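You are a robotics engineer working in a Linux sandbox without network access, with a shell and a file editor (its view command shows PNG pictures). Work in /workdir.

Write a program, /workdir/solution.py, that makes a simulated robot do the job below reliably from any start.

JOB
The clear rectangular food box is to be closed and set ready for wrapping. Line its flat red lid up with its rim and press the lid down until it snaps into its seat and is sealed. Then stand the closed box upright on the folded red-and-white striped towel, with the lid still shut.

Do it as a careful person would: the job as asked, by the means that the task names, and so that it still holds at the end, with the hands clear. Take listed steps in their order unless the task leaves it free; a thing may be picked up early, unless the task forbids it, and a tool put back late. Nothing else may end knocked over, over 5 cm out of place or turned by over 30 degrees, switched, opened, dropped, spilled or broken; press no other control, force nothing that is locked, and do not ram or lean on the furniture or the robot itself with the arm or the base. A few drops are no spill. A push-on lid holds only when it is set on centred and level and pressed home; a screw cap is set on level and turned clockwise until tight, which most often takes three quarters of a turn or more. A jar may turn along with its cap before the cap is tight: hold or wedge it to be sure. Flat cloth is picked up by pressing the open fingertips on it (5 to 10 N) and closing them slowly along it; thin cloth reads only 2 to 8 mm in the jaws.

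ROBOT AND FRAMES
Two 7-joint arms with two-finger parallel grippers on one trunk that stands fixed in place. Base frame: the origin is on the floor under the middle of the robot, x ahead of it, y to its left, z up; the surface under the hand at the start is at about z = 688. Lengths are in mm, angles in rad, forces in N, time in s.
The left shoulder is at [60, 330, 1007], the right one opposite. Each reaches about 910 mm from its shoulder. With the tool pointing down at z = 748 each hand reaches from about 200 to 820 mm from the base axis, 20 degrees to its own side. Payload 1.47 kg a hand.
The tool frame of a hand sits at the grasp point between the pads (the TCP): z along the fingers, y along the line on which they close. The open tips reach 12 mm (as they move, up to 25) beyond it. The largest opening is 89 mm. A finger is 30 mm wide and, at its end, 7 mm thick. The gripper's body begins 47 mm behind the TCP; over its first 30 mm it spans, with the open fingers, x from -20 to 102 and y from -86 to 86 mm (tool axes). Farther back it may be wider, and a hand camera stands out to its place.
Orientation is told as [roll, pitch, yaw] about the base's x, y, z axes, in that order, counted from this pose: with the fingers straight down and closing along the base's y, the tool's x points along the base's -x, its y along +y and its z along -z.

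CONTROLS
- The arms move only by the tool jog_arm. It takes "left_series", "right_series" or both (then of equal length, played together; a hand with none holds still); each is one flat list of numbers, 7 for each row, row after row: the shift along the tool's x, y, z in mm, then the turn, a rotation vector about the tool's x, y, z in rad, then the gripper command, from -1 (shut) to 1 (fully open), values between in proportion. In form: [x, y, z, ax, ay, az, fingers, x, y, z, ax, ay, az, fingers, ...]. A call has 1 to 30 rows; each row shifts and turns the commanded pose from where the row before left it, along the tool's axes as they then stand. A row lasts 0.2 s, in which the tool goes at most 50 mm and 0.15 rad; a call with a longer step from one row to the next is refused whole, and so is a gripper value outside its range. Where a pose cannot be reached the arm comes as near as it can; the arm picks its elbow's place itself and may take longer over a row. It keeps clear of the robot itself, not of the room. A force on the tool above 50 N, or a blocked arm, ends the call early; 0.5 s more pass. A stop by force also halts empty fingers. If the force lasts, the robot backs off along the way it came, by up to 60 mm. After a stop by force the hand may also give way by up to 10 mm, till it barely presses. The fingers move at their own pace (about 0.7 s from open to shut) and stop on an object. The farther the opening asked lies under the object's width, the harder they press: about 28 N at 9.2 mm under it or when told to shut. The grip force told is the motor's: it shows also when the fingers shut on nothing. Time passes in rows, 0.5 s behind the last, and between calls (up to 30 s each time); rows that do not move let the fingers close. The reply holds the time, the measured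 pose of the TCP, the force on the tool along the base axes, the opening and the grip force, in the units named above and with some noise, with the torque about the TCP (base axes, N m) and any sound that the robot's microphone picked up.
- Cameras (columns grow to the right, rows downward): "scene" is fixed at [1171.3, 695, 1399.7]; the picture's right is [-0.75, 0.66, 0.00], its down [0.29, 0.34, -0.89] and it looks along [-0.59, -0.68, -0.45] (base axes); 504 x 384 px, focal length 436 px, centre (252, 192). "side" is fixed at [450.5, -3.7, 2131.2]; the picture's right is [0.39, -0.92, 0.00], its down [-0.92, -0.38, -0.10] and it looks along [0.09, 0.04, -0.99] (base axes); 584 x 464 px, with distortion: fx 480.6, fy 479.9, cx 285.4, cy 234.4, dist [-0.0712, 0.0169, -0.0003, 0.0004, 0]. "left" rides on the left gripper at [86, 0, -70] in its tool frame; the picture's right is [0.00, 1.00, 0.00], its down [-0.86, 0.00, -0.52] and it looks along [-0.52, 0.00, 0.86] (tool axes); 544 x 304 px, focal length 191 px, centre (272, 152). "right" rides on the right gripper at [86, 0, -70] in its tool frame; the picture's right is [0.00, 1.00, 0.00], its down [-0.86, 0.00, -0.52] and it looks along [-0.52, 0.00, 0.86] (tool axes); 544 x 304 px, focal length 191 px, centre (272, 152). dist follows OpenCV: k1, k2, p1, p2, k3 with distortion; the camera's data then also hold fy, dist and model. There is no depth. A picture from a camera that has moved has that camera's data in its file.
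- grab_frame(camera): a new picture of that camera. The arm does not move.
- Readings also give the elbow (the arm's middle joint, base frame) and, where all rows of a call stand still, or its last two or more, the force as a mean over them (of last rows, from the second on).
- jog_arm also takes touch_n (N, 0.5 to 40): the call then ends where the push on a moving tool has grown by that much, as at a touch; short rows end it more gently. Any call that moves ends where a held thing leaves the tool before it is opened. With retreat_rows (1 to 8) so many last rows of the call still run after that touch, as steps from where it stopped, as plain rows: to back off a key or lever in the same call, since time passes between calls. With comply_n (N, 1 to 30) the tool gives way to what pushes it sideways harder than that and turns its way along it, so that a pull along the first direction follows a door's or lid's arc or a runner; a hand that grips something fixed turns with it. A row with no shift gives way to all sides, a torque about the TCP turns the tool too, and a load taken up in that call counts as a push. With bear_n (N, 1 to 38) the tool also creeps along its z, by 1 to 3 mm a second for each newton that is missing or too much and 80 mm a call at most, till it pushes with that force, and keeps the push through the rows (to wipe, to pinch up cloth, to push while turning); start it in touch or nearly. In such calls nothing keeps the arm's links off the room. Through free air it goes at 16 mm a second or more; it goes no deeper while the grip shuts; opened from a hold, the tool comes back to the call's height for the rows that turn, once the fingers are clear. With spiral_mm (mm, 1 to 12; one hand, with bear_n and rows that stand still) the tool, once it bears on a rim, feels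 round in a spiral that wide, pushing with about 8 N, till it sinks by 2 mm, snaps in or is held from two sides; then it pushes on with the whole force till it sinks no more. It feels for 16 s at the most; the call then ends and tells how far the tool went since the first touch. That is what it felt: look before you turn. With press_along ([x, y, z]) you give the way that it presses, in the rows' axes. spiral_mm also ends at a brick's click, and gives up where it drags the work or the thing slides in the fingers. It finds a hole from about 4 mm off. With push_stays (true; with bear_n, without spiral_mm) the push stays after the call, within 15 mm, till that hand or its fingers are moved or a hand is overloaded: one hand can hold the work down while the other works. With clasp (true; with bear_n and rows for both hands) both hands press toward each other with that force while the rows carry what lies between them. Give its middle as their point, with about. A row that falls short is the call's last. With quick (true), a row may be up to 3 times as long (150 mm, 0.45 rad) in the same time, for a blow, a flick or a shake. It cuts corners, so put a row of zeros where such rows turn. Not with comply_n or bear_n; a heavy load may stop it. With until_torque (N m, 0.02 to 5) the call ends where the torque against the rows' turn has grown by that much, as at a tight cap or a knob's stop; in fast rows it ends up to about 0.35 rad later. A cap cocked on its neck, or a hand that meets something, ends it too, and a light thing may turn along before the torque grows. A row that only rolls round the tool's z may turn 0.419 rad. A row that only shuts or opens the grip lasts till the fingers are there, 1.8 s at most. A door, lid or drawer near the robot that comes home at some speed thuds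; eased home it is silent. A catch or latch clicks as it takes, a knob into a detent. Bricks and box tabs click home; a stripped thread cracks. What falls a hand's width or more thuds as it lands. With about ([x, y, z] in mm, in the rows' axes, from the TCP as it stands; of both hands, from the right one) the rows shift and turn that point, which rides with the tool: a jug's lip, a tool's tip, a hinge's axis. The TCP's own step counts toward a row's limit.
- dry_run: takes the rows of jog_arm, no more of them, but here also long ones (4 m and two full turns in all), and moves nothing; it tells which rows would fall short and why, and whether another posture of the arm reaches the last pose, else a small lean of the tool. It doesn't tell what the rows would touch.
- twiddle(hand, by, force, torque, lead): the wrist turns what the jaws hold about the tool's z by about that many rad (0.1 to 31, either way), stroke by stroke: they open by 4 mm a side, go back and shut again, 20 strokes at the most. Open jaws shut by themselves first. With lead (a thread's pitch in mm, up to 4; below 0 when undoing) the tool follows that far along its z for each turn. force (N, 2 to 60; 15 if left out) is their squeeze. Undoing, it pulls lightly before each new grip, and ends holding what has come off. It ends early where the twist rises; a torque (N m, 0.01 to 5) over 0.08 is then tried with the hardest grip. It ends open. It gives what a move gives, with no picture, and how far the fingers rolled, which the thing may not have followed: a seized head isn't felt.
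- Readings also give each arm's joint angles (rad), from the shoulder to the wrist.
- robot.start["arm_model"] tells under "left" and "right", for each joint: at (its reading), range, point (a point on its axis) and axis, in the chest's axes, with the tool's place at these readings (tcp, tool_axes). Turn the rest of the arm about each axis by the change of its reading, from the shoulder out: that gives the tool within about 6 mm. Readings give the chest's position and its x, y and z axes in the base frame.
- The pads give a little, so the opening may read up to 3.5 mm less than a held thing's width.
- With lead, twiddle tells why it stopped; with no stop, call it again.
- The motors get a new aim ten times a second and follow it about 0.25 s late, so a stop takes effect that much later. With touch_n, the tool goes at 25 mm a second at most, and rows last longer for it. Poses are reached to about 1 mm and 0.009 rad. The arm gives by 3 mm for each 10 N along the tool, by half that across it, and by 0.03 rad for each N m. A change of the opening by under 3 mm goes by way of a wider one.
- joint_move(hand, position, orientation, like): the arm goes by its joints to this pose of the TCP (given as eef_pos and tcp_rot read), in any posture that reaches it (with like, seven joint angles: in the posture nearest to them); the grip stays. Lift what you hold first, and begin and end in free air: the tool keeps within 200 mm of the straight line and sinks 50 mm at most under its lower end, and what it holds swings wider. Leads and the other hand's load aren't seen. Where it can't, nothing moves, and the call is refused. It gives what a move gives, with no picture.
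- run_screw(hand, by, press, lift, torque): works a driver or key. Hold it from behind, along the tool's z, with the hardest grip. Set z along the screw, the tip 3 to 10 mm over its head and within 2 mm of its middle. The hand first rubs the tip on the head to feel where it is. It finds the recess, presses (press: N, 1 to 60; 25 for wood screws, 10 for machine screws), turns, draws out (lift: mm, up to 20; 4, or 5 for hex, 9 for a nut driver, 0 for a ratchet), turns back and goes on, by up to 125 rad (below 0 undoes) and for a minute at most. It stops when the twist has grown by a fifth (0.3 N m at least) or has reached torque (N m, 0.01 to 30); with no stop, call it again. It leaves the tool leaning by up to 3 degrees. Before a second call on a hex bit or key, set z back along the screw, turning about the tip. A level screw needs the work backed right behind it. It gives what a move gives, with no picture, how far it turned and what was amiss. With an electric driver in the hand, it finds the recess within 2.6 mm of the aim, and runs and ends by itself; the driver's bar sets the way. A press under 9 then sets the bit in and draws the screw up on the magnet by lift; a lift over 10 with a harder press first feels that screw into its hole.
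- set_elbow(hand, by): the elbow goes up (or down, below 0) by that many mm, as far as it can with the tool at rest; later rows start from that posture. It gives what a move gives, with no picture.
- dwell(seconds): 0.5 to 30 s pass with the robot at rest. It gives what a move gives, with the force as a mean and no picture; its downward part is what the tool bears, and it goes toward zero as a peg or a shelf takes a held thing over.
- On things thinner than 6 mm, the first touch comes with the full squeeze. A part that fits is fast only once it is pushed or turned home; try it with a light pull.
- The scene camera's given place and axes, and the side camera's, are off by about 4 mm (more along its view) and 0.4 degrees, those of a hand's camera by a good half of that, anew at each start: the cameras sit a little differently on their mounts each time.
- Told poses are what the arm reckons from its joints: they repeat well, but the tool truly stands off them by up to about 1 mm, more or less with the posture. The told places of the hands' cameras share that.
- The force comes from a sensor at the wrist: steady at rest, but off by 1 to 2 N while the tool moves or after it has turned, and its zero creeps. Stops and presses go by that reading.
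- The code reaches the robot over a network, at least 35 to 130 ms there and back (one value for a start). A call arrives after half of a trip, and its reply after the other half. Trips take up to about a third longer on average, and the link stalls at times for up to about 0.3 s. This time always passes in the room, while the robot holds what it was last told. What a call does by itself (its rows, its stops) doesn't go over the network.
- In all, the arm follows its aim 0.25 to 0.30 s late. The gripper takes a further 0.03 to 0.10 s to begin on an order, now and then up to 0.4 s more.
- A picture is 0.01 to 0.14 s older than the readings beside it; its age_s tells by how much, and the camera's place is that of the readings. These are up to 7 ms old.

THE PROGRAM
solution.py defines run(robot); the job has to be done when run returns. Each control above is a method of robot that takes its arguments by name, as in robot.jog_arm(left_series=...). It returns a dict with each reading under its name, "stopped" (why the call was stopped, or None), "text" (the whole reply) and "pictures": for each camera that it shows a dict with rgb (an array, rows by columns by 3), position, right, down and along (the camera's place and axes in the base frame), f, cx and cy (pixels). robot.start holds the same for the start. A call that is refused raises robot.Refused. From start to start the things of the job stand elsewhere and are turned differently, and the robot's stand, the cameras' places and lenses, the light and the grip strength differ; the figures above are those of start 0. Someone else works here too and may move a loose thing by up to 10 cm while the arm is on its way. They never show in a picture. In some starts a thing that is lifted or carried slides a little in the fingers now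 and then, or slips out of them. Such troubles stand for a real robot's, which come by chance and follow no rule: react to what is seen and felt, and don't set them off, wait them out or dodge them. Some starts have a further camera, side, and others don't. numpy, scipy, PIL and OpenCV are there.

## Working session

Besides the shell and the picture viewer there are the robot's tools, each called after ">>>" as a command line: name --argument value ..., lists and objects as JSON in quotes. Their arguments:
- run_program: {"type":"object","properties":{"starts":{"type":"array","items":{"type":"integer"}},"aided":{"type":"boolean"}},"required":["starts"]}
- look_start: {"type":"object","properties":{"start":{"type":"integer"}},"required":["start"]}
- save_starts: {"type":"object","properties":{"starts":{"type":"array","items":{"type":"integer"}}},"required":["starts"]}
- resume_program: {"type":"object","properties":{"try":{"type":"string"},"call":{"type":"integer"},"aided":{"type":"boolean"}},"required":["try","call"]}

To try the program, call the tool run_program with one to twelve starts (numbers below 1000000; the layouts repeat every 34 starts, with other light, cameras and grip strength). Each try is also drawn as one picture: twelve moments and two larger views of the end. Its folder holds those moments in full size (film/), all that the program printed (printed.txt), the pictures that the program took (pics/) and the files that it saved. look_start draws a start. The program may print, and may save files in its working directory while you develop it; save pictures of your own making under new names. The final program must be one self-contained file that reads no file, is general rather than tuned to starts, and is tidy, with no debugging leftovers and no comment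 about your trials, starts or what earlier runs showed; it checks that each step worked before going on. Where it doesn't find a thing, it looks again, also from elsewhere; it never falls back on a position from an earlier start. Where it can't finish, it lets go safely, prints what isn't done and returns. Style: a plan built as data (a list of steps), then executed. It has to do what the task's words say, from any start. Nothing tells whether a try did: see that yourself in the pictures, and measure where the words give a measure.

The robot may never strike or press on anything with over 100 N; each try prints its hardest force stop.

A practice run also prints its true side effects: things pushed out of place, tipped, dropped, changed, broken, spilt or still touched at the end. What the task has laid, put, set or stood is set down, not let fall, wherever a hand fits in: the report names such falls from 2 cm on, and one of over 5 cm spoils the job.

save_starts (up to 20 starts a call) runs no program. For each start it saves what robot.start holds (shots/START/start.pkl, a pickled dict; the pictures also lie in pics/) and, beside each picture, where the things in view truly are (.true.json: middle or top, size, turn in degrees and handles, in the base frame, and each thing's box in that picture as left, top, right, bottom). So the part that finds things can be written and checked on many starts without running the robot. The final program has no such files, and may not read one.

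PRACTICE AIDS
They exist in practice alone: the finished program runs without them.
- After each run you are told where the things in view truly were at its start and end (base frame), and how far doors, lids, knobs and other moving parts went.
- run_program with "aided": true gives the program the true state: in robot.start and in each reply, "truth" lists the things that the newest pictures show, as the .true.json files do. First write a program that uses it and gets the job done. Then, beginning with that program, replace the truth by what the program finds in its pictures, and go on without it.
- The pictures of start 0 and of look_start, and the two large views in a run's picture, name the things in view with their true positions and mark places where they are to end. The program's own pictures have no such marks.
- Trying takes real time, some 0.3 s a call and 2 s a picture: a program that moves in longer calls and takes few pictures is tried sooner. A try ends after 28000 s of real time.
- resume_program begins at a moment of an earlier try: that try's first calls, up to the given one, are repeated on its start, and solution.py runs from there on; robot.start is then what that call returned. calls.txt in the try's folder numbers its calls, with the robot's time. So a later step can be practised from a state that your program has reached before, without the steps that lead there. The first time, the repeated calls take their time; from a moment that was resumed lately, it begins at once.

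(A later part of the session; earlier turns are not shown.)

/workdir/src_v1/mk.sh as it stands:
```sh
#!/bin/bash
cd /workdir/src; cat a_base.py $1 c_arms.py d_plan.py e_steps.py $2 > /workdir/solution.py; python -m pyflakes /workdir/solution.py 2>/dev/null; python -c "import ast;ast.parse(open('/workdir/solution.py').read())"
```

```bash
cd /workdir; cat src/c_arms.py src/d_plan.py
```

```text
# -------------------------------------------------------------------------------------------- arms

class Chain:
    """One arm's kinematics in the base frame, for many postures at once."""

    def __init__(self, model, chest, chest_axes):
        to_base = np.array(chest_axes, float)
        self.zero = np.array(model["at"], float)
        self.low, self.high = np.array(model["range"], float).T
        self.low[3], self.high[3] = 0.55, 2.8           # the elbow neither stretched nor folded
        self.low[5] = 0.2                               # the wrist bent, always the same way
        self.points = np.array(model["point"]) @ to_base + chest
        self.axes = np.array(model["axis"]) @ to_base
        self.axes /= np.linalg.norm(self.axes, axis=1, keepdims=True)
        self.cross = np.cross(np.eye(3), self.axes[:, None])
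        self.tool = shift(*np.array(model["tcp"]) @ to_base + chest)
        self.tool[:3, :3] = Rotation.from_matrix((np.array(model["tool_axes"]) @ to_base).T).as_matrix()
        self.shoulder = shift(*self.points[0])

    def forward(self, q):
        """The tool's poses, and each joint's place and axis."""
        angle = (q - self.zero)[..., None, None]
        turns = np.eye(3) + np.sin(angle) * self.cross + (1 - np.cos(angle)) * (self.cross @ self.cross)
        moved = shift(np.zeros(len(q)))
        points, axes = np.empty((2, len(q), 7, 3))
        for i in range(7):
            points[:, i] = moved[:, :3, :3] @ self.points[i] + at(moved)
            axes[:, i] = moved[:, :3, :3] @ self.axes[i]
            moved[:, :3, :3] = moved[:, :3, :3] @ turns[:, i]
            moved[:, :3, 3] = points[:, i] - moved[:, :3, :3] @ self.points[i]
        return moved @ self.tool, points, axes

    def guess(self, poses):
        wrist = at(backed(poses, 200)) - at(self.shoulder)
        q = np.tile([0, 0.1, 0, 1.7, 0, 1.5, 0], (len(poses), 1))
        q[:, 0] = np.arctan2(wrist[:, 1], wrist[:, 0])
        rest = np.linalg.inv(self.forward(q)[0]) @ poses
        q[:, 6] = np.arctan2(rest[:, 1, 0] - rest[:, 0, 1], rest[:, 0, 0] + rest[:, 1, 1])
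        return q

    def solve(self, poses, seed=None, floor=-math.inf):
        """Elbow-up postures for the poses and the room they leave, in rad to the nearest joint
        limit; below zero where a pose is out of reach or the wrist would touch the floor level."""
        q = self.guess(poses) if seed is None else seed.copy()
        todo = np.arange(len(q))
        for _ in range(25):
            tool, points, axes = self.forward(q[todo])
            twist = poses[todo, :3, :3] @ np.swapaxes(tool[:, :3, :3], 1, 2)
            miss = np.c_[(at(poses[todo]) - at(tool)) / 300, Rotation.from_matrix(twist).as_rotvec()]
            columns = np.concatenate([np.cross(axes, at(tool)[:, None] - points) / 300, axes], 2)
            columns[:, 2] = 0
            damped = np.swapaxes(columns, 1, 2) @ columns + 2e-3 * np.eye(6)
            step = (columns @ np.linalg.solve(damped, miss[..., None]))[..., 0]
            q[todo] += step / np.maximum(1, np.abs(step).max(1, keepdims=True) / 0.4)
            todo = todo[np.linalg.norm(miss, axis=1) > 4e-3]
            if not len(todo):
                break
        if seed is None:
            q[:, 6] = wrap(q[:, 6])
        room = np.minimum(q - self.low, self.high - q).min(1)
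        _, points, axes = self.forward(q)
        wrist = np.minimum(points[:, 5, 2], points[:, 5, 2] + 60 * axes[:, 5, 2]) - 45
        room = np.minimum(room, (wrist - floor) / 100)
        room[todo] = -1
        return q, room

    def room(self, path, floor=-math.inf):
        """The least room along a path, given as a list of equally shaped arrays of poses."""
        path = np.broadcast_arrays(*path)
        least = np.full(path[0].shape[:-2], math.inf).ravel()
        alive, q = np.arange(len(least)), None
        for poses in path:
            if len(alive):
                q, room = self.solve(poses.reshape(-1, 4, 4)[alive], q, floor)
                least[alive] = np.minimum(least[alive], room)
                alive, q = alive[room > 0], q[room > 0]
        return least.reshape(path[0].shape[:-2])


class Rig:
    """The robot's controls in terms of poses, with the latest readings."""

    def __init__(self, robot):
        self.robot = robot
        self.now = dict(robot.start)
        self.chains = {hand: Chain(self.now["arm_model"][hand], self.now["chest position"], self.now["chest axes"])
                       for hand in HANDS}
        self.opening = {hand: self.width(hand) for hand in HANDS}
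        self.sounds = []

    def call(self, control, **arguments):
        reply = getattr(self.robot, control)(**arguments)
        self.now.update(reply)
        self.sounds += [line for line in reply["text"].splitlines() if line.startswith("heard")]
        return reply

    def pose(self, hand):
        pose = shift(*self.now[hand + "_eef_pos"])
        pose[:3, :3] = Rotation.from_euler("xyz", self.now[hand + "_tcp_rot"]).as_matrix()
        return pose @ DOWN

    def width(self, hand):
        return self.now[hand + "_width"]

    def force(self, hand):
        return np.array(self.now[hand + "_wrist_force"])

    def command(self, hand):
        return min(1.0, 2 * self.opening[hand] / OPEN - 1)

    def rows(self, paths, step, about=None):
        """Each hand's rows through its poses, all hands reaching their n-th pose together."""
        poses = {hand: self.pose(hand) for hand in paths}
        points = {hand: np.r_[0.0, 0, 0, 1] if about is None else np.linalg.solve(pose, np.r_[about, 1])
                  for hand, pose in poses.items()}
        rows = {hand: [] for hand in paths}
        for goals in zip(*paths.values()):
            legs = {hand: ((goal - poses[hand])[:3] @ points[hand],
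                           Rotation.from_matrix(poses[hand][:3, :3].T @ goal[:3, :3]).as_rotvec())
                    for hand, goal in zip(paths, goals)}
            count = math.ceil(max(max(np.linalg.norm(way) / step, np.linalg.norm(twist) / min(0.14, step / 120), 1)
                                  for way, twist in legs.values()))
            for (hand, (way, twist)), goal in zip(legs.items(), goals):
                for k in range(count):
                    axes = poses[hand][:3, :3] @ Rotation.from_rotvec(twist * k / count).as_matrix()
                    rows[hand].append([*way @ axes / count, *twist / count, self.command(hand)])
                poses[hand] = goal
        return rows

    def play(self, rows, **options):
        """Run the rows; False if the robot ended them early."""
        for first in range(0, len(next(iter(rows.values()))), 30):
            series = {hand + "_series": np.ravel(part[first:first + 30]).tolist() for hand, part in rows.items()}
            reply = self.call("jog_arm", **series, **options)
            if reply["stopped"]:
                return False
        return True

    def still(self, hand, count):
        return [[0.0] * 6 + [self.command(hand)]] * count

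    def miss(self, hand, goal):
        return np.linalg.norm(at(backed(self.pose(hand), 100)) - at(backed(goal, 100)))

    def move(self, paths, step=40):
        """Take the hands through their poses, `step` mm a row, and check that they arrive."""
        if not self.play(self.rows(paths, step)):
            raise Setback("a move was stopped: %s" % self.now["stopped"])
        for tolerance in (2.5, 8):
            late = {hand: path[-1:] for hand, path in paths.items() if self.miss(hand, path[-1]) > tolerance}
            if late and (tolerance == 8 or not self.play(self.rows(late, step))):
                raise Setback("the %s hand did not get to its place" % next(iter(late)))

    def feel(self, paths, step=5, touch=3):
        """Move gently; True if a hand touched something on the way."""
        return not self.play(self.rows(paths, step), touch_n=touch)

    def travel(self, goals):
        """Straight through free air, each wrist turning the way round that its joints allow."""
        shares = np.linspace(0, 1, 7)[1:, None]
        paths = {}
        for hand, goal in goals.items():
            chain, start = self.chains[hand], at(self.pose(hand))
            q = np.array(self.now[hand + "_joint angles"])
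            path = chain.forward(q + shares * (chain.solve(goal[None])[0] - q))[0]
            path[:, :3, 3] = start + shares * (at(goal) - start)
            paths[hand] = [*path[:-1], goal]
        self.move(paths, 48)

    def swing(self, hand, goal):
        """Go by the joints, into the elbow-up posture."""
        like = self.chains[hand].solve(goal[None])[0][0]
        angles = Rotation.from_matrix((goal @ DOWN)[:3, :3]).as_euler("xyz")
        self.call("joint_move", hand=hand, position=at(goal).tolist(), orientation=angles.tolist(), like=like.tolist())
        if self.miss(hand, goal) > 15:
            raise Setback("the %s arm did not get into its posture" % hand)

    def fingers(self, hand, opening):
        self.opening[hand] = opening
        self.play({hand: self.still(hand, 2)})

    def clasp(self, paths, middle, step):
        """Carry what lies between the hands, pressing on it from both sides."""
        rows = {hand: part + self.still(hand, 2) for hand, part in self.rows(paths, step, middle).items()}
        about = np.linalg.solve(self.pose("right"), np.r_[middle, 1])[:3]
        return self.play(rows, clasp=True, bear_n=15, about=about.tolist())


# ---------------------------------------------------------------------------------------- planning

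LID_LIFT = BOX.height + 12          # the carried lid's tabs clear the rim
BOX_LIFT = TOWEL.height + 15        # the carried box clears the towel
PEEP = shift(0, 46, LID_LIFT)       # from here, beside the box, the clasping hands' cameras see its rim
NUDGE = shift(6, 14, SEAT + 1.5)    # seating the lid pushes the box about this far
HEEL = np.array([[x, y, 0] for x in (-150, -200) for y in (-22, 22)])      # in the gripped box's frame
REACH_IN = 75                       # the body grip is entered from this far back

# The clasped lid's way onto the rim: x, y, its skirt's height over the rim, pitch and roll (degrees).
# The fit is too close to aim at. So a low tab, a low side of the skirt and a low end of it are in
# turn hooked outside the rim, and push the light box into line while the lid comes level.
HOOK_TAB = [(-8, 0, 12, -5, 0), (6, 0, 12, -5, 0), (11, 0, 5, 0, 0)]
HOOK_SKIRT = [(10.5, -7, 5, 0, 0), (10.5, -7, 1.5, 1, 8), (10.5, 8, 1, 1, 8), (10.5, 12, -2, 2.5, 0),
              (7.5, 13, -2.5, 2.5, 0), (6, 14, -5.5, 0, 0)]


def over_rim(x, y, height, pitch, roll):
    return shift(x, y, BOX.height + height) @ turn("y", pitch * DEG) @ turn("x", roll * DEG) @ shift(z=-TAB_DROP)


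def options(*choices):
    """All combinations of the choices, one array for each."""
    return np.array(list(itertools.product(*choices)), float).T


def strain(room):
    """The cost of a posture with that much room."""
    return np.where(room > 0.03, 150 * (0.45 - room).clip(0), math.inf)


def best(costs):
    """Along the first axis: the cheapest option's index and its cost."""
    return costs.argmin(0), costs.min(0)


def plan_clasp(chains, lid, boxes):
    """For each place of the box, each hand's lean for taking the lid there, and the cost."""
    lid, boxes = leftward(lid), leftward(boxes)
    lifted = levelled(lid, boxes[0, 2, 3] + LID_LIFT)
    path = [lid, lifted, between(lifted, boxes @ PEEP, 0.5), boxes @ PEEP, boxes @ over_rim(*HOOK_TAB[0]),
            boxes @ over_rim(*HOOK_SKIRT[1]), boxes @ NUDGE, boxes @ NUDGE @ shift(z=45)]
    leans = np.array([0, 12, 24, -8]) * DEG
    chosen, total = {}, 0
    for hand in HANDS:
        grips = clasp_grip(hand, leans)[:, None]
        room = chains[hand].room([lid @ clasp_grip(hand, leans, 20, 75)[:, None]] + [pose @ grips for pose in path])
        index, cost = best(strain(room) + np.abs(leans[:, None]) / DEG / 2)
        chosen[hand], total = leans[index], total + cost
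    return chosen, total + 0.1 * np.abs(yaw_of(boxes) - yaw_of(lid)) / DEG


def plan_press(chains, lids):
    """For each place of the seated lid: the hand and the pose that touch its middle, and the cost."""
    poses, costs = [], []
    for hand in HANDS:
        out = at(lids) - at(chains[hand].shoulder)
        poses.append(place(*at(lids).T, np.arctan2(out[:, 1], out[:, 0])) @ shift(z=PANEL + TIP) @ AHEAD)
        costs.append(strain(chains[hand].room([backed(poses[-1], 40), poses[-1]])))
    index, cost = best(np.array(costs))
    return index, np.array(poses)[index, np.arange(len(lids))], cost


def carry_path(boxes, towel, cleared, swivel):
    """The closed box's poses to the towel. It goes by way of `cleared`, the place that the lid has
    left, since that is known to be free."""
    lifted = levelled(boxes, towel[2, 3] + BOX_LIFT)
    goal = place(*at(towel), yaw_of(boxes) + swivel) @ shift(z=TOWEL.height)
    detour = np.where(apart(boxes, towel) > TOWEL.length, 0.6, 0.0)[..., None]
    corner = lifted.copy()
    corner[..., :2, 3] += detour * (at(cleared) - at(boxes))[..., :2]
    over = levelled(goal, towel[2, 3] + BOX_LIFT)
    return [lifted, corner, between(corner, over, 0.5), over, goal]


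def nearest_hand(chains, thing):
    return min(HANDS, key=lambda hand: apart(chains[hand].shoulder, thing))


def plan_carry(chains, boxes, towel, cleared):
    """For each place of the closed box, gripped at its -x end by the hand on the towel's side: the
    turn on the way to the towel, and the cost. The wrist runs low in this grip, so it is kept from
    going or swinging further out than need be, among the other things on the counter."""
    swivels = np.arange(-45, 46, 15) * DEG
    path = [boxes] + carry_path(boxes, towel, cleared, swivels[:, None])
    tools = [backed(boxes @ BODY_GRIP, REACH_IN)] + [pose @ BODY_GRIP for pose in path]
    room = chains[nearest_hand(chains, towel)].room(tools + [backed(tools[-1], REACH_IN)], towel[2, 3] + 10)
    first, last = (apart(pose @ shift(-330), np.eye(4)) - apart(pose, np.eye(4)) for pose in (boxes, path[-1]))
    beyond, swung = np.maximum(first, last), last - last[swivels == 0]
    costs = strain(room) + np.where(beyond < 140, 0.1 * beyond.clip(0), math.inf) + np.abs(swivels[:, None]) / DEG / 10
    return swivels[(costs + 0.3 * swung.clip(0)).argmin(0)], np.where(heel_is_clear(boxes, towel), costs.min(0), math.inf)


def heel_is_clear(boxes, towel):
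    """Whether the gripper's heel, which hangs low in the body grip, stays off the towel."""
    raised = boxes[..., 2, 3] > towel[2, 3] + TOWEL.height / 2
    return raised | (outside(apply(boxes, HEEL), towel, TOWEL).min(-1) > 5)


def plan_drag(chains, box, towel, cleared):
    """The hand, its pose on the lid and a place, toward `cleared`, where the closed box can be gripped."""
    share, spin = options((0.2, 0.35, 0.5, 0.65, 0.8), np.arange(0, 360, 15) * DEG)
    goals = box @ turn("z", spin)
    goals[:, :2, 3] += np.outer(share, at(cleared) - at(box))[:, :2]
    cost = plan_carry(chains, goals, towel, cleared)[1] + 40 * share + 0.3 * np.abs(wrap(spin, math.pi)) / DEG
    cost[outside(apply(goals, outline(BOX)), towel, TOWEL).min(-1) < 10] = math.inf
    goal = facing(goals[cost.argmin()], box)
    side, lean = options((-1, 1), np.array([0, 15]) * DEG)
    grips = shift(z=SEAT + PANEL + 16) @ turn("z", side * math.pi / 2) @ AHEAD @ turn("y", lean)
    path = [box @ shift(z=50), box, between(box, goal, 0.5), goal, goal @ shift(z=50)]
    costs = np.array([strain(chains[hand].room([pose @ grips for pose in path])) + lean / DEG for hand in HANDS])
    if not np.isfinite(cost.min() + costs.min()):
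        raise Setback("the closed box is out of reach")
    hand, index = np.unravel_index(costs.argmin(), costs.shape)
    return HANDS[hand], grips[index], goal


def clearance(boxes, lid, towel):
    """How far the box keeps from the towel, the lid and the fingers that will clasp the lid."""
    rim = apply(boxes, outline(BOX, step=15))
    fingers = Size(LID.length + 80, 30, 0, 5)
    return np.min([outside(rim, *other).min(-1) for other in ((lid, LID), (lid, fingers), (towel, TOWEL))], 0)


def workable(chains, boxes, lid, towel):
    """The cost of closing the box at each of these places and carrying it off by its -x end."""
    closed = boxes.copy()
    closed[:, :2, 3] = at(leftward(boxes) @ NUDGE)[:, :2]
    cost = np.where(heel_is_clear(closed, towel) & (clearance(closed, lid, towel) > 4), 0.0, math.inf)
    for part in (lambda some: plan_press(chains, closed[some] @ shift(z=SEAT)),
                 lambda some: plan_carry(chains, closed[some], towel, lid),
                 lambda some: plan_clasp(chains, lid, boxes[some])):
        alive = np.isfinite(cost)
        if alive.any():
            cost[alive] += part(alive)[-1]
    return cost


def slide_path(box, goals, lid, spin):
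    """The open box's poses to each goal: it does its turning while still clear of the lid."""
    away = at(goals) - at(lid)
    spare = (165 / np.linalg.norm(away, axis=-1, keepdims=True) - 1).clip(0)
    way = at(goals) + spare * away - at(box)
    path = [place(*np.moveaxis(at(box) + share * way, -1, 0), yaw_of(box) + share ** 1.5 * spin)
            for share in np.linspace(0, 1, 7)[1:]]
    return path + [place(*np.moveaxis(at(goals), -1, 0), yaw_of(box) + spin)]


def work_place(chains, box, lid, towel):
    """The best place for closing the box, on the free stretch between the lid and the box."""
    way = at(box) - at(lid)
    along, across, yaw = options(range(100, 221, 15), range(-75, 76, 25), np.arange(0, 360, 10) * DEG)
    spots = at(place(*at(lid), math.atan2(way[1], way[0])) @ shift(along, across))
    goals = place(spots[:, 0], spots[:, 1], box[2, 3], yaw)
    spin = wrap(yaw - yaw_of(box), math.pi)
    free = np.min([clearance(pose, lid, towel) for pose in slide_path(box, goals, lid, spin)[1:]], 0)
    keep = (free > 8) & (clearance(goals, lid, towel) > 18)
    cost = workable(chains, goals[keep], lid, towel) + 0.3 * np.abs(across[keep]) + 0.1 * along[keep]
    if not np.isfinite(cost).any():
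        raise Setback("no place for the box suits both arms")
    return goals[keep][cost.argmin()]


def plan_slide(chains, box, goal, lid):
    """The hand, the pinch (as taken and as carried) and the box's path to the goal. Where no pinch
    lasts all the way, the path leaves some of the turning to a second pinch."""
    wall, along, side, lean, tip = options(range(4), (0, -40, 40), (-1, 1), np.array([0, 12, 24, 34]) * DEG,
                                           np.array([0, 10, 20]) * DEG)
    keep = (wall % 2 == 1) | (along == 0)
    wall, along, side, lean, tip = (values[keep] for values in (wall, along, side, lean, tip))
    taken, carried = wall_grip(wall, along, side, lean, tip), wall_grip(wall, along, side, lean)
    effort = 0.5 * lean / DEG + 3 * tip / DEG + 0.1 * np.abs(along) + 12 * (wall % 2 == 0)
    spin = wrap(yaw_of(goal) - yaw_of(box), math.pi)
    plans = []
    for hand, share in itertools.product(HANDS, (1, 0.5, 0)):
        path = slide_path(box, goal, lid, share * spin)[:None if share == 1 else -1]
        tools = [backed(box @ taken, 60), box @ taken, path[0] @ taken, path[1] @ taken]
        tools += [pose @ carried for pose in path[2:]]
        index, cost = best(strain(chains[hand].room(tools + [backed(tools[-1], 60)])) + effort + 150 * (1 - share))
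        plans.append((cost, hand, taken[index], carried[index], path))
    cost, *plan = min(plans, key=lambda entry: entry[0])
    if not np.isfinite(cost):
        raise Setback("the box is out of reach")
    return plan


def plan_views(chains, mounts, thing):
    """Hands and poses from which their cameras look down on a thing, the best first."""
    back, height = options((0, 60, 120, 180, 260, -50), (240, 300))
    plans = []
    for hand, slant in itertools.product(HANDS, np.array([0, 30, -30]) * DEG):
        out = at(thing) - at(chains[hand].shoulder)
        eye, along = mounts[hand]
        lean = np.arctan2(back, height - BOX.height) + math.atan2(-along[0], along[2]) - 12 * DEG
        poses = (place(*at(thing), math.atan2(out[1], out[0]) + slant) @ shift(-back, 0, height)
                 @ AHEAD @ turn("y", lean) @ shift(*-eye))
        low = poses[:, 2, 3] < thing[2, 3] + 140
        index, cost = best(strain(chains[hand].room([poses])) + 0.2 * np.abs(back) + 0.1 * height + np.where(low, math.inf, 0))
        plans.append((cost + 10 * abs(slant) + 100 * (hand != nearest_hand(chains, thing)), hand, poses[index]))
    return [plan for cost, *plan in sorted(plans, key=lambda entry: entry[0]) if np.isfinite(cost)]
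```

```bash
cd /workdir; cat src/e_steps.py
```

```text
# ------------------------------------------------------------------------------------------- steps

LOOKOUTS = [(0, 50), (0, 20), (-35, 45), (35, 45), (0, 65)]     # a hand's bearing and lean (degrees)
WORKSPACE, WORKSPACE_RADIUS = (500, 0), 800                     # all that the arms could reach
NEARBY = 140                                                    # as far as a thing may have been moved


def other(hand):
    return HANDS[1 - HANDS.index(hand)]


class Job:
    """What is known about the things, and the steps of the plan."""

    def __init__(self, robot):
        self.rig = Rig(robot)
        self.chains = self.rig.chains
        self.eyes = Eyes(self.rig)
        self.counter = self.lid = self.box = self.towel = None
        self.lid_home = None        # where the lid was picked up from the counter
        self.refused_snap = False   # pressing did not shut the lid as it lies now
        self.holding = None         # "rim", "lid" or "body"
        self.grips = {}             # the poses of the hands that are at a thing, in that thing's frame
        self.span = None            # the clasping hands' distance
        self.swivel = None          # the closed box's turn on its way to the towel
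        self.droop = None           # the gripped box's pose, relative to where it would be if level

    # ---- what holds

    def sealed(self):
        """The lid snaps into its seat and pops out of it."""
        return re.findall("snap|pop", " ".join(self.rig.sounds))[-1:] == ["snap"]

    def lid_is_on(self):
        return self.lid[2, 3] > self.counter + SEAT / 2

    def lid_is_level(self):
        return tilt_of(self.lid) < 7 * DEG and abs(self.lid[2, 3] - SEAT - self.standing_box()[2, 3]) < 7

    def lid_is_askew(self):
        return self.lid_is_on() and not self.sealed() and (self.refused_snap or not self.lid_is_level())

    def box_is_placed(self):
        ends = self.box @ turn("z", np.array([0, math.pi]))
        return (clearance(self.box, self.lid, self.towel) > 8
                and np.isfinite(workable(self.chains, ends, self.lid, self.towel)).any())

    def box_is_on_towel(self):
        return apart(self.box, self.towel) < 25 and self.lid_is_level()

    def standing_box(self):
        on_towel = outside(at(self.box), self.towel, TOWEL) < 0
        return levelled(self.box, self.counter + TOWEL.height * on_towel)

    def carry_plan(self):
        """The closed box's frame for the body grip and its turn on the way; None if there is none."""
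        ends = self.standing_box() @ turn("z", np.array([0, math.pi]))
        swivels, costs = plan_carry(self.chains, ends, self.towel, self.lid_home)
        if np.isfinite(costs.min()) and self.lid_is_level():
            return ends[costs.argmin()], swivels[costs.argmin()]
        return None

    # ---- looking

    def update(self, name, pose, moved):
        """Note where a thing is now; it is a setback if it is gone or over `moved` from where it was."""
        before = getattr(self, name)
        if pose is None:
            raise Unseen("the %s is not to be seen" % name)
        setattr(self, name, facing(pose, before))
        if drift(pose, before) > moved:
            raise Setback("the %s is %.0f mm from where it was" % (name, drift(pose, before)))

    def see_lid(self, views, moved=math.inf, guesses=()):
        heights = (self.lid[2, 3], self.counter, self.counter + SEAT + TOWEL.height / 2)
        self.update("lid", find_lid(views, at(self.lid), NEARBY, heights, [self.lid, *guesses]), moved)
        if self.holding != "lid" and self.lid_is_on():
            self.box = self.lid @ shift(z=-SEAT)
        elif self.holding != "lid" and abs(self.lid[2, 3] - self.counter) < 8 and tilt_of(self.lid) < 3 * DEG:
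            self.counter = self.lid[2, 3]
            self.box, self.towel = levelled(self.box, self.counter), levelled(self.towel, self.counter)

    def see_box(self, views, moved=math.inf):
        pose, share = find_box(views, at(self.box), NEARBY, self.box)
        self.update("box", pose if share > 0.4 else None, moved)

    def see_towel(self):
        views = self.eyes.look(*HANDS, *self.eyes.fixed)
        self.towel = find_towel(views, self.lid, at(self.towel), NEARBY, self.towel)

    def inspect(self, thing, see):
        """Take a close look at a thing from above, and from other sides if that does not show it."""
        for hand, pose in plan_views(self.chains, self.eyes.mounts, levelled(thing, self.counter))[:3]:
            self.park(other(hand))
            self.rig.opening[hand] = OPEN
            self.rig.travel({hand: pose})
            with contextlib.suppress(Unseen):
                return see(self.eyes.look(hand))
        raise Setback("a close look did not show the thing that was looked for")

    def inspect_lid(self):
        self.inspect(self.lid, self.see_lid)

    def inspect_box(self):
        self.inspect(self.box, self.see_box)

    def survey(self):
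        """Look over the whole counter from one pair of lookouts after another, till all is found."""
        views = []
        for azimuth, lean in LOOKOUTS:
            self.rig.opening = dict.fromkeys(HANDS, OPEN)
            self.rig.travel({hand: self.lookout(hand, azimuth, lean) for hand in HANDS})
            views += self.eyes.look(*HANDS, calibrate=True)
            found, sure = self.find_all(views + self.eyes.look(*self.eyes.fixed))
            if sure:
                return
        if not found:
            raise Setback("the lid, the box and the towel are not all to be seen")

    def find_all(self, views):
        """Whether the views show the lid and the towel, and whether they leave no doubt of the box."""
        untouched = self.lid_home is None       # then the lid's height tells the counter's
        heights = range(600, 1101, 25) if untouched else self.counter + np.array([0, SEAT + TOWEL.height / 2])
        lid = find_lid(views, WORKSPACE, WORKSPACE_RADIUS, heights)
        if lid is None:
            return False, False
        self.lid, self.counter = lid, lid[2, 3] if untouched else self.counter
        middle = np.r_[WORKSPACE, self.counter]
        self.box, share = (lid @ shift(z=-SEAT), 1) if self.lid_is_on() else find_box(views, middle, WORKSPACE_RADIUS)
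        self.towel = find_towel(views, lid, middle, WORKSPACE_RADIUS, self.towel)
        return self.towel is not None, self.towel is not None and share > 0.95

    # ---- getting out of the way

    def lookout(self, hand, azimuth=0, lean=LOOKOUTS[0][1]):
        return self.chains[hand].shoulder @ turn("z", azimuth * DEG) @ shift(330, 0, 230) @ AHEAD @ turn("y", lean * DEG)

    def rise(self, hand, height):
        """Go up until the TCP is that high over the counter, toward the shoulder if it is far out."""
        pose = self.rig.pose(hand)
        if self.counter is None or pose[2, 3] > self.counter + height - 5:
            return
        inward = (at(self.chains[hand].shoulder) - at(pose))[:2] / apart(self.chains[hand].shoulder, pose)
        pulls = np.arange(0, 161, 40)
        goals = shift(*np.outer(inward, pulls), self.counter + height - pose[2, 3]) @ pose
        self.rig.move({hand: [goals[best(strain(self.chains[hand].room([goals])) + 0.2 * pulls)[0]]]})

    def park(self, hand):
        rest = self.lookout(hand)
        if self.rig.miss(hand, rest) > 10:
            self.rise(hand, 180)
            if abs(self.rig.now[hand + "_joint angles"][4]) > 0.9:
                self.rig.swing(hand, rest)
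            else:
                self.rig.travel({hand: rest})

    def let_go(self):
        """Set down whatever is held and draw the hands away from the things."""
        if self.holding == "lid":
            self.put_lid_back()
        elif self.holding and max(map(self.rig.width, self.grips)) < 1.5:
            self.holding = None
        elif self.holding == "body":
            self.lower_box()
        elif self.holding == "rim":
            self.release_rim()
        for hand in list(self.grips):
            del self.grips[hand]
            self.rig.move({hand: [backed(self.rig.pose(hand), 60)]}, 15)
        for hand in HANDS:
            self.rise(hand, 150)
        for hand in HANDS:
            self.park(hand)

    # ---- the open box

    def slide_box(self):
        self.inspect_box()
        for _ in range(4):
            if self.box_is_placed():
                return
            goal = work_place(self.chains, self.box, self.lid, self.towel)
            hand, taken, carried, path = plan_slide(self.chains, self.box, goal, self.lid)
            self.pinch_rim(hand, taken)
            lifted = [pose @ shift(z=3) for pose in path]
            self.rig.move({hand: [pose @ taken for pose in lifted[:2]] + [pose @ carried for pose in lifted[2:]]}, 20)
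            self.rig.move({hand: [path[-1] @ carried]}, 2)
            self.release_rim()
            self.box = path[-1]
            self.inspect_box()
        raise Setback("the box does not come to stand where both arms reach it")

    def pinch_rim(self, hand, grip):
        self.park(other(hand))
        self.rig.opening[hand] = 40
        self.rig.travel({hand: backed(self.box @ grip, 60)})
        self.see_box(self.eyes.look(hand), 20)
        self.grips = {hand: grip}
        self.rig.move({hand: [backed(self.box @ grip, 36)]}, 15)
        if self.rig.feel({hand: [self.box @ grip]}):
            raise Setback("a finger met something on its way to the box's wall")
        self.see_box(self.eyes.look(hand), 12)
        self.holding = "rim"
        self.rig.fingers(hand, 0)
        if not 2 < self.rig.width(hand) < 14:
            raise Setback("the box's wall is not between the fingers")

    def release_rim(self):
        hand, = self.grips
        self.rig.fingers(hand, 30)
        self.holding, self.grips = None, {}
        self.rig.move({hand: [backed(self.rig.pose(hand), 60)]}, 15)

    # ---- the lid

    def clasp_lid(self):
        leans, cost = plan_clasp(self.chains, self.lid_home, levelled(self.box, self.counter)[None])
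        if not np.isfinite(cost[0]):
            raise Setback("the two hands do not reach both the lid and the box")
        on_box = self.lid_is_on()

        def hands(gap, z):
            lid = leftward(levelled(self.lid, self.lid[2, 3] if on_box else self.counter))
            return {hand: [lid @ clasp_grip(hand, leans[hand][0], gap, z)] for hand in HANDS}

        self.rig.opening = dict.fromkeys(HANDS, 0)
        for hand in HANDS:
            self.rig.travel({hand: hands(20, 75 - 30 * on_box)[hand][0]})
        self.see_lid(self.eyes.look(*HANDS), 25)
        self.rig.move(hands(12, 26), 20)
        self.see_lid(self.eyes.look(*HANDS), 8)
        self.grips = dict.fromkeys(HANDS)
        if self.rig.feel(hands(10, 0)):
            raise Setback("a finger met something beside the lid")
        self.see_lid(self.eyes.look(*HANDS), 6)
        self.rig.move(hands(0, 0), 2)
        self.span = apart(*map(self.rig.pose, HANDS))
        self.hold_lid({hand: [self.rig.pose(hand)] for hand in HANDS}, 10)
        self.lid = between(*(self.rig.pose(hand) @ np.linalg.inv(clasp_grip(hand, leans[hand][0])) for hand in HANDS), 0.5)
        self.holding, self.grips = "lid", {hand: np.linalg.inv(self.lid) @ self.rig.pose(hand) for hand in HANDS}

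    def hold_lid(self, paths, step):
        middle = sum(at(self.rig.pose(hand)) for hand in HANDS) / 2
        done = self.rig.clasp(paths, middle, step)
        pressing = min(np.linalg.norm(self.rig.force(hand)) for hand in HANDS) > 3
        if not pressing or abs(apart(*map(self.rig.pose, HANDS)) - self.span) > 8:
            self.spread_hands()
            raise Setback("the lid is not between the hands")
        if not done or max(self.rig.miss(hand, paths[hand][-1]) for hand in HANDS) > 12:
            raise Setback("the hands could not carry the lid on")

    def carry_lid(self, poses, step=7):
        self.hold_lid({hand: [pose @ self.grips[hand] for pose in poses] for hand in HANDS}, step)
        self.lid = poses[-1]

    def ferry_lid(self, goal):
        """Carry the lid on at its height, in legs short enough for one call each."""
        start = self.lid
        for share in np.linspace(0, 1, math.ceil(drift(start, goal) / 110) + 1)[1:]:
            self.carry_lid([between(start, goal, share)])

    def spread_hands(self):
        poses = {hand: self.rig.pose(hand) for hand in HANDS}
        self.holding, self.grips = None, {}
        middle = sum(map(at, poses.values())) / 2
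        out = {hand: (at(pose) - middle) * [1, 1, 0] / np.linalg.norm(at(pose) - middle) for hand, pose in poses.items()}
        self.rig.move({hand: [shift(*14 * out[hand]) @ poses[hand]] for hand in HANDS}, 4)
        self.rig.move({hand: [shift(*22 * out[hand] + [0, 0, 45]) @ poses[hand]] for hand in HANDS}, 20)

    def put_lid_back(self):
        self.lid = between(*(self.rig.pose(hand) @ np.linalg.inv(self.grips[hand]) for hand in HANDS), 0.5)
        if apart(self.lid, self.lid_home) > 10:
            self.carry_lid([levelled(self.lid, self.counter + LID_LIFT)])
            self.ferry_lid(levelled(self.lid_home, self.counter + LID_LIFT))
        self.carry_lid([levelled(self.lid_home, self.counter + 2)])
        self.spread_hands()

    def take_lid_off(self):
        self.clasp_lid()
        self.put_lid_back()
        self.refused_snap = False
        self.see_lid(self.eyes.look(*HANDS), 30)

    def lift_lid(self):
        self.lid_home = leftward(levelled(self.lid, self.counter))
        self.clasp_lid()
        self.lid_home = self.lid
        self.carry_lid([self.lid @ shift(z=LID_LIFT)], 10)

    def seat_lid(self):
        level = self.lid_home[2, 3]
        self.ferry_lid(levelled(leftward(self.box), level) @ PEEP)
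        felt = between(*(self.rig.pose(hand) @ np.linalg.inv(self.grips[hand]) for hand in HANDS), 0.5)
        views = self.eyes.look(*HANDS)
        self.see_box(views, 25)
        self.see_lid(views, 10)
        if tilt_of(self.lid) > 6 * DEG:
            raise Setback("the lid has tipped between the hands")
        self.grips = {hand: np.linalg.inv(levelled(self.lid, felt[2, 3])) @ felt @ self.grips[hand] for hand in HANDS}
        free = np.array([self.rig.force(hand)[2] for hand in HANDS])

        def loads():
            return np.array([self.rig.force(hand)[2] for hand in HANDS]) - free

        box = levelled(leftward(self.box), level)
        self.carry_lid([box @ over_rim(-8, 0, 22, -5, 0)])
        self.carry_lid([box @ over_rim(*point) for point in HOOK_TAB], 2)
        if loads().max() > 3:
            raise Setback("a tab of the lid came down on the rim")
        for first in (0, 3):
            self.carry_lid([box @ over_rim(*point) for point in HOOK_SKIRT[first:first + 3]], 2)
        for _ in range(3):
            if loads().max() > 2.5:     # the end that is down draws the box along, in under the caught one
                box = box @ shift(4 * np.sign(loads()[0] - loads()[1]), 2)
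                self.carry_lid([box @ over_rim(*HOOK_SKIRT[-1])], 1)
        if loads().max() > 2.5:
            raise Setback("the lid caught on the rim")
        self.carry_lid([box @ NUDGE @ shift(z=1)], 1)
        self.spread_hands()
        self.see_lid(self.eyes.look(*HANDS))
        if self.lid_is_askew() or not self.lid_is_on():
            raise Setback("the lid does not lie level on the rim")

    def touch_lid(self, hand, opening, touch):
        """Bring the fingertips down on the lid's middle; `touch` is about where they will meet it."""
        self.park(other(hand))
        self.rig.opening[hand] = opening
        self.rig.travel({hand: shift(z=50) @ touch})
        before = self.lid
        self.see_lid(self.eyes.look(hand), 20)
        touch = shift(*(at(self.lid) - at(before))[:2]) @ touch
        self.grips = {hand: None}
        self.rig.move({hand: [shift(z=14) @ touch]}, 20)
        if not self.rig.feel({hand: [shift(z=-10) @ touch]}, 1.5, 2):
            raise Setback("the fingers did not meet the lid")

    def leave_lid(self, hand):
        self.grips = {}
        self.rig.move({hand: [shift(z=50) @ self.rig.pose(hand)]}, 20)
        self.see_lid(self.eyes.look(hand))

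    def press_lid(self):
        index, poses, cost = plan_press(self.chains, self.standing_box()[None] @ shift(z=SEAT))
        if not np.isfinite(cost[0]):
            raise Setback("no hand reaches the lid's middle")
        hand = HANDS[index[0]]
        self.touch_lid(hand, 0, poses[0])
        level = self.rig.pose(hand)[2, 3] - TIP - PANEL - NUDGE[2, 3]
        for force in (20, 32):
            self.rig.play({hand: self.rig.still(hand, 8)}, bear_n=force)
            if self.sealed():
                break
        else:
            self.refused_snap = True
            raise Setback("the lid did not snap shut")
        if abs(level - self.counter) < 8:
            self.counter = level
        self.leave_lid(hand)

    # ---- the closed box

    def drag_box(self):
        start = levelled(self.box, self.counter)
        hand, grip, goal = plan_drag(self.chains, start, self.towel, self.lid_home)
        self.touch_lid(hand, 70, levelled(self.box, self.box[2, 3]) @ grip)
        grip = np.linalg.inv(levelled(self.box, self.counter)) @ self.rig.pose(hand)
        rows = self.rig.rows({hand: [goal @ grip]}, 6)[hand]
        self.rig.play({hand: self.rig.still(hand, 3) + rows}, bear_n=5)
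        self.lid = goal @ shift(z=SEAT)
        self.leave_lid(hand)

    def take_box(self):
        hand = nearest_hand(self.chains, self.towel)
        for each in HANDS:
            self.park(each)
        self.see_towel()
        plan = self.carry_plan()
        if plan is None:
            raise Setback("the closed box cannot be gripped where it stands")
        planned, self.swivel = plan

        def grip():
            return facing(self.standing_box(), planned) @ BODY_GRIP

        self.rig.swing(hand, shift(z=130) @ backed(grip(), REACH_IN))
        self.rig.opening[hand] = OPEN
        self.see_lid(self.eyes.look(hand), 25)
        if self.rig.feel({hand: [backed(grip(), REACH_IN)]}, 5, 6):
            raise Setback("the hand met something on its way down")
        self.see_lid(self.eyes.look(hand), 10)
        self.grips = {hand: BODY_GRIP}
        self.rig.move({hand: [backed(grip(), REACH_IN - 12)]}, 10)
        if self.rig.feel({hand: [grip()]}):
            raise Setback("a finger met something on its way round the box")
        self.see_lid(self.eyes.look(hand), 8)
        self.rig.fingers(hand, 0)
        self.holding, self.droop = "body", np.eye(4)
        self.grips = {hand: np.linalg.inv(facing(self.standing_box(), planned)) @ self.rig.pose(hand)}
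        self.check_hold()

    def check_hold(self):
        """Make sure that the closed box is in the jaws, and allow for how it sits in them now.
        Returns how far its lowest corner hangs below where a level box's would be."""
        (hand, grip), = self.grips.items()
        tool = self.rig.pose(hand)
        if not 62 < self.rig.width(hand) < 86:
            raise Setback("the box is not in the jaws")
        if not self.sealed():
            raise Setback("the lid has popped open")
        self.lid, *tipped = tool @ turn("y", np.array([0, -10, -20]) * DEG) @ np.linalg.inv(grip) @ self.droop @ shift(z=SEAT)
        self.see_lid(self.eyes.look(hand), guesses=tipped)
        box = self.lid @ shift(z=-SEAT)
        pads = np.linalg.solve(box, tool[:, 3])[:3]
        if tilt_of(box) > 22 * DEG or np.linalg.norm(pads - at(BODY_GRIP)) > 20:
            raise Setback("the box has slipped too far in the jaws")
        level = place(*at(tool), yaw_of(box)) @ shift(*-pads)
        self.grips, self.droop = {hand: np.linalg.inv(level) @ tool}, np.linalg.inv(level) @ box
        return -apply(self.droop, outline(BOX, inset=10))[:, 2].min()

    def stand_box(self):
        hand, = self.grips
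        start, sag = self.standing_box(), 0
        for leg in (0, 1, 2, 3, 3, 3):
            pose = carry_path(start, self.towel, self.lid_home, self.swivel)[leg]
            self.rig.move({hand: [shift(z=sag) @ pose @ self.grips[hand]]}, 30)
            sag = self.check_hold()
            self.see_towel()
            if leg == 3 and apart(self.box, self.towel) < 12:
                break
        self.lower_box()

    def lower_box(self):
        """Press the box down, which also levels it in the jaws, and draw the open fingers out."""
        (hand, grip), = self.grips.items()
        pose = self.rig.pose(hand)
        self.rig.feel({hand: [shift(z=self.counter + 16 - pose[2, 3]) @ pose]}, 2, 8)
        self.rig.fingers(hand, OPEN)
        self.holding, self.grips = None, {}
        box = self.rig.pose(hand) @ np.linalg.inv(grip)
        self.lid = box @ shift(z=SEAT)
        self.rig.move({hand: [box @ shift(-50, 0, 2) @ grip]}, 8)
        self.rig.move({hand: [box @ shift(-58, 0, 45) @ grip]}, 15)
        self.see_lid(self.eyes.look(hand))

    def finish(self):
        self.let_go()
        self.inspect_lid()
        self.see_towel()
        self.let_go()
        if not (self.sealed() and self.box_is_on_towel()):
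            raise Setback("the box does not stand shut and upright in the middle of the towel")


Step = namedtuple("Step", "task action needed")

PLAN = [
    Step("find the lid, the box and the towel", Job.survey, lambda job: True),
    Step("look at the lid from close by", Job.inspect_lid, lambda job: True),
    Step("take the lid off again, as it lies askew", Job.take_lid_off, Job.lid_is_askew),
    Step("slide the box to where both arms reach", Job.slide_box, lambda job: not job.lid_is_on()),
    Step("pick up the lid", Job.lift_lid, lambda job: not job.lid_is_on()),
    Step("line the lid up with the rim", Job.seat_lid, lambda job: job.holding == "lid"),
    Step("press the lid home", Job.press_lid, lambda job: not job.sealed()),
    Step("draw the closed box to where it can be gripped", Job.drag_box,
         lambda job: not job.box_is_on_towel() and job.carry_plan() is None),
    Step("pick up the closed box", Job.take_box, lambda job: not job.box_is_on_towel()),
    Step("stand the box on the towel", Job.stand_box, lambda job: job.holding == "body"),
    Step("clear the hands and check the result", Job.finish, lambda job: True),
]
ROUNDS = 10


def run(robot):
    job = Job(robot)
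    for _ in range(ROUNDS):
        try:
            for index, step in enumerate(PLAN):
                if step.needed(job):
                    print("%6.1f s  %s" % (job.rig.now["clock"], step.task))
                    step.action(job)
            print("Done: the closed box stands on the towel.")
            return
        except (Setback, robot.Refused) as trouble:
            print("          setback: %s" % trouble)
        for _ in range(3):
            try:
                job.let_go()
                break
            except (Setback, robot.Refused) as trouble:
                print("          setback while letting go: %s" % trouble)
    print("Not done: " + "; ".join(step.task for step in PLAN[index:]))
```

```bash
cd /workdir; cat src/z_debug.py src/z_fault.py; ls runs | tail -30
```

```text
_call = Rig.call
def _logged(self, control, **a):
    import traceback
    self.count = getattr(self, 'count', 0) + 1
    where = [f.name for f in traceback.extract_stack()[:-1] if f.name not in ('call', '_noted', 'play', '<module>', 'run', '_run_code', '_run_module_as_main')][-4:]
    try:
        reply = _call(self, control, **a)
    except Exception as e:
        open('log.txt', 'a').write('%d %s REFUSED %s %s\n' % (self.count, control, where, e)); raise
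    with open('log.txt', 'a') as f:
        if control == 'grab_frame':
            f.write('%d grab %s\n' % (self.count, a['camera']))
        else:
            opts = {k: (len(v) // 7 if k.endswith('series') else v) for k, v in a.items() if k not in ('about', 'like', 'position', 'orientation')}
            f.write('%d t=%.1f %s %s %s\n' % (self.count, reply['clock'], control, '>'.join(where), opts))
            for h in HANDS:
                if h + '_series' in a or a.get('hand') == h:
                    f.write('      %-5s p %s r %s F %s T %s w %.1f g %.0f q %s\n' % (h, np.round(reply[h + '_eef_pos'], 1).tolist(), np.round(np.degrees(reply[h + '_tcp_rot']), 1).tolist(), reply[h + '_wrist_force'], reply[h + '_torque'], reply[h + '_width'], reply[h + '_gripper_force'], np.round(reply[h + '_joint angles'], 2).tolist()))
            f.write('      truth %s\n' % [(t['name'][:6], t['centre'], t['yaw'], t['tilt']) for t in reply.get('truth', []) if t['name'] in ('lid', 'food box')])
            for line in reply['text'].splitlines():
                if not line.startswith(('left_', 'right_', 'clock', 'chest')) and 'joints allow' not in line: f.write('      | %s\n' % line[:300])
    return reply
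Rig.call = _logged

import builtins
def print(*a):
    text = ' '.join(map(str, a))
    open('notes.txt', 'a').write(text + '\n'); open('log.txt', 'a').write('## ' + text + '\n')
    if 'setback' in text or 'one:' in text: builtins.print(text.strip())


import pickle, time
np.set_printoptions(precision=2, suppress=True, linewidth=170)
_state = dict(truth={}, n=0, job=None)
_NAMES = {'lid': 'lid', 'box': 'food box', 'towel': 'folded tea towel'}
def trace(name, pose, shares):
    t = _state['truth'].get(_NAMES[name])
    line = '            %-5s at %s yaw %.1f tilt %.1f q %s' % (name, np.round(at(pose), 1), yaw_of(pose) / DEG, tilt_of(pose) / DEG, np.round(shares, 2))
    if t:
        c = at(pose @ shift(z={'lid': 18.5, 'box': 30.5, 'towel': 8.5}[name]))
        line += '  ERR %s yaw %.1f (tilt %.1f)' % (np.round(c - t['centre'], 1), wrap(yaw_of(pose) / DEG - t['yaw'], 90 if name == 'towel' else 180), t['tilt'])
    print(line)
_look = Eyes.look
def _dumped(self, *cameras, **k):
    _state['pics'] = {}
    views = _look(self, *cameras, **k)
    _state['n'] += 1
    job = _state['job']
    pickle.dump(dict(pics=_state['pics'], truth={k: _state['truth'].get(v) for k, v in _NAMES.items()}, holding=job.holding, clock=self.rig.now['clock'], cor=dict(self.errors),
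                     job=dict(lid=job.lid, box=job.box, towel=job.towel, counter=job.counter), hands={h: (self.rig.pose(h), self.rig.width(h)) for h in HANDS}), open('see%03d.pkl' % _state['n'], 'wb'))
    print('          look', _state['n'], cameras, 't %.1f' % self.rig.now['clock'], [self.rig.width(h) for h in HANDS], self.errors if k else '')
    return views
Eyes.look = _dumped
_call2 = Rig.call
def _noted(self, control, **a):
    reply = _call2(self, control, **a)
    for t in reply.get('truth', []): _state['truth'][t['name']] = t
    if control == 'grab_frame': _state['pics'][a['camera']] = reply['pictures'][a['camera']]
    return reply
Rig.call = _noted
_init = Job.__init__
def _init2(self, robot):
    _state['job'] = self; _init(self, robot)
Job.__init__ = _init2

_hold = Job.check_hold
def _drop(self):
    self.nhold = getattr(self, 'nhold', 0) + 1
    if self.nhold == 4:
        hand, = self.grips
        gap = [125, 95, 65, 40][int(self.rig.robot.start['left_eef_pos'][0] * 10) % 4]
        way = (at(self.towel) - at(self.box)) * [1, 1, 0]; d = np.linalg.norm(way)
        self.rig.move({hand: [shift(*way / d * (d - gap)) @ self.rig.pose(hand)]}, 30)
        print('setback injected: drop at', gap)
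        self.rig.fingers(hand, OPEN)
        self.rig.move({hand: [shift(*self.box[:3, 0] * -60) @ self.rig.pose(hand)]}, 30)
        self.rig.fingers(hand, 0)
    return _hold(self)
Job.check_hold = _drop
028_start11
028_start13
028_start14
028_start15
028_start16
028_start17
028_start19
028_start7
028_start9
029_start0
029_start13
029_start3
030_start35
030_start36
030_start37
030_start38
030_start39
030_start40
030_start41
030_start42
030_start43
030_start44
030_start45
030_start46
031_start1
031_start11
031_start4
031_start5
031_start6
031_start9
```

```bash
cd /workdir; src/mk.sh b_eyes.py "z_debug.py z_fault.py"; wc -l solution.py; cat runs/031_start1/printed.txt | tail -20; cat runs/031_start11/printed.txt | tail
```

```text
1351 solution.py
setback: the box is 70 mm from where it was
setback injected: drop at 125
setback: the box is not in the jaws
Done: the closed box stands on the towel.
setback injected: drop at 125
Done: the closed box stands on the towel.
```

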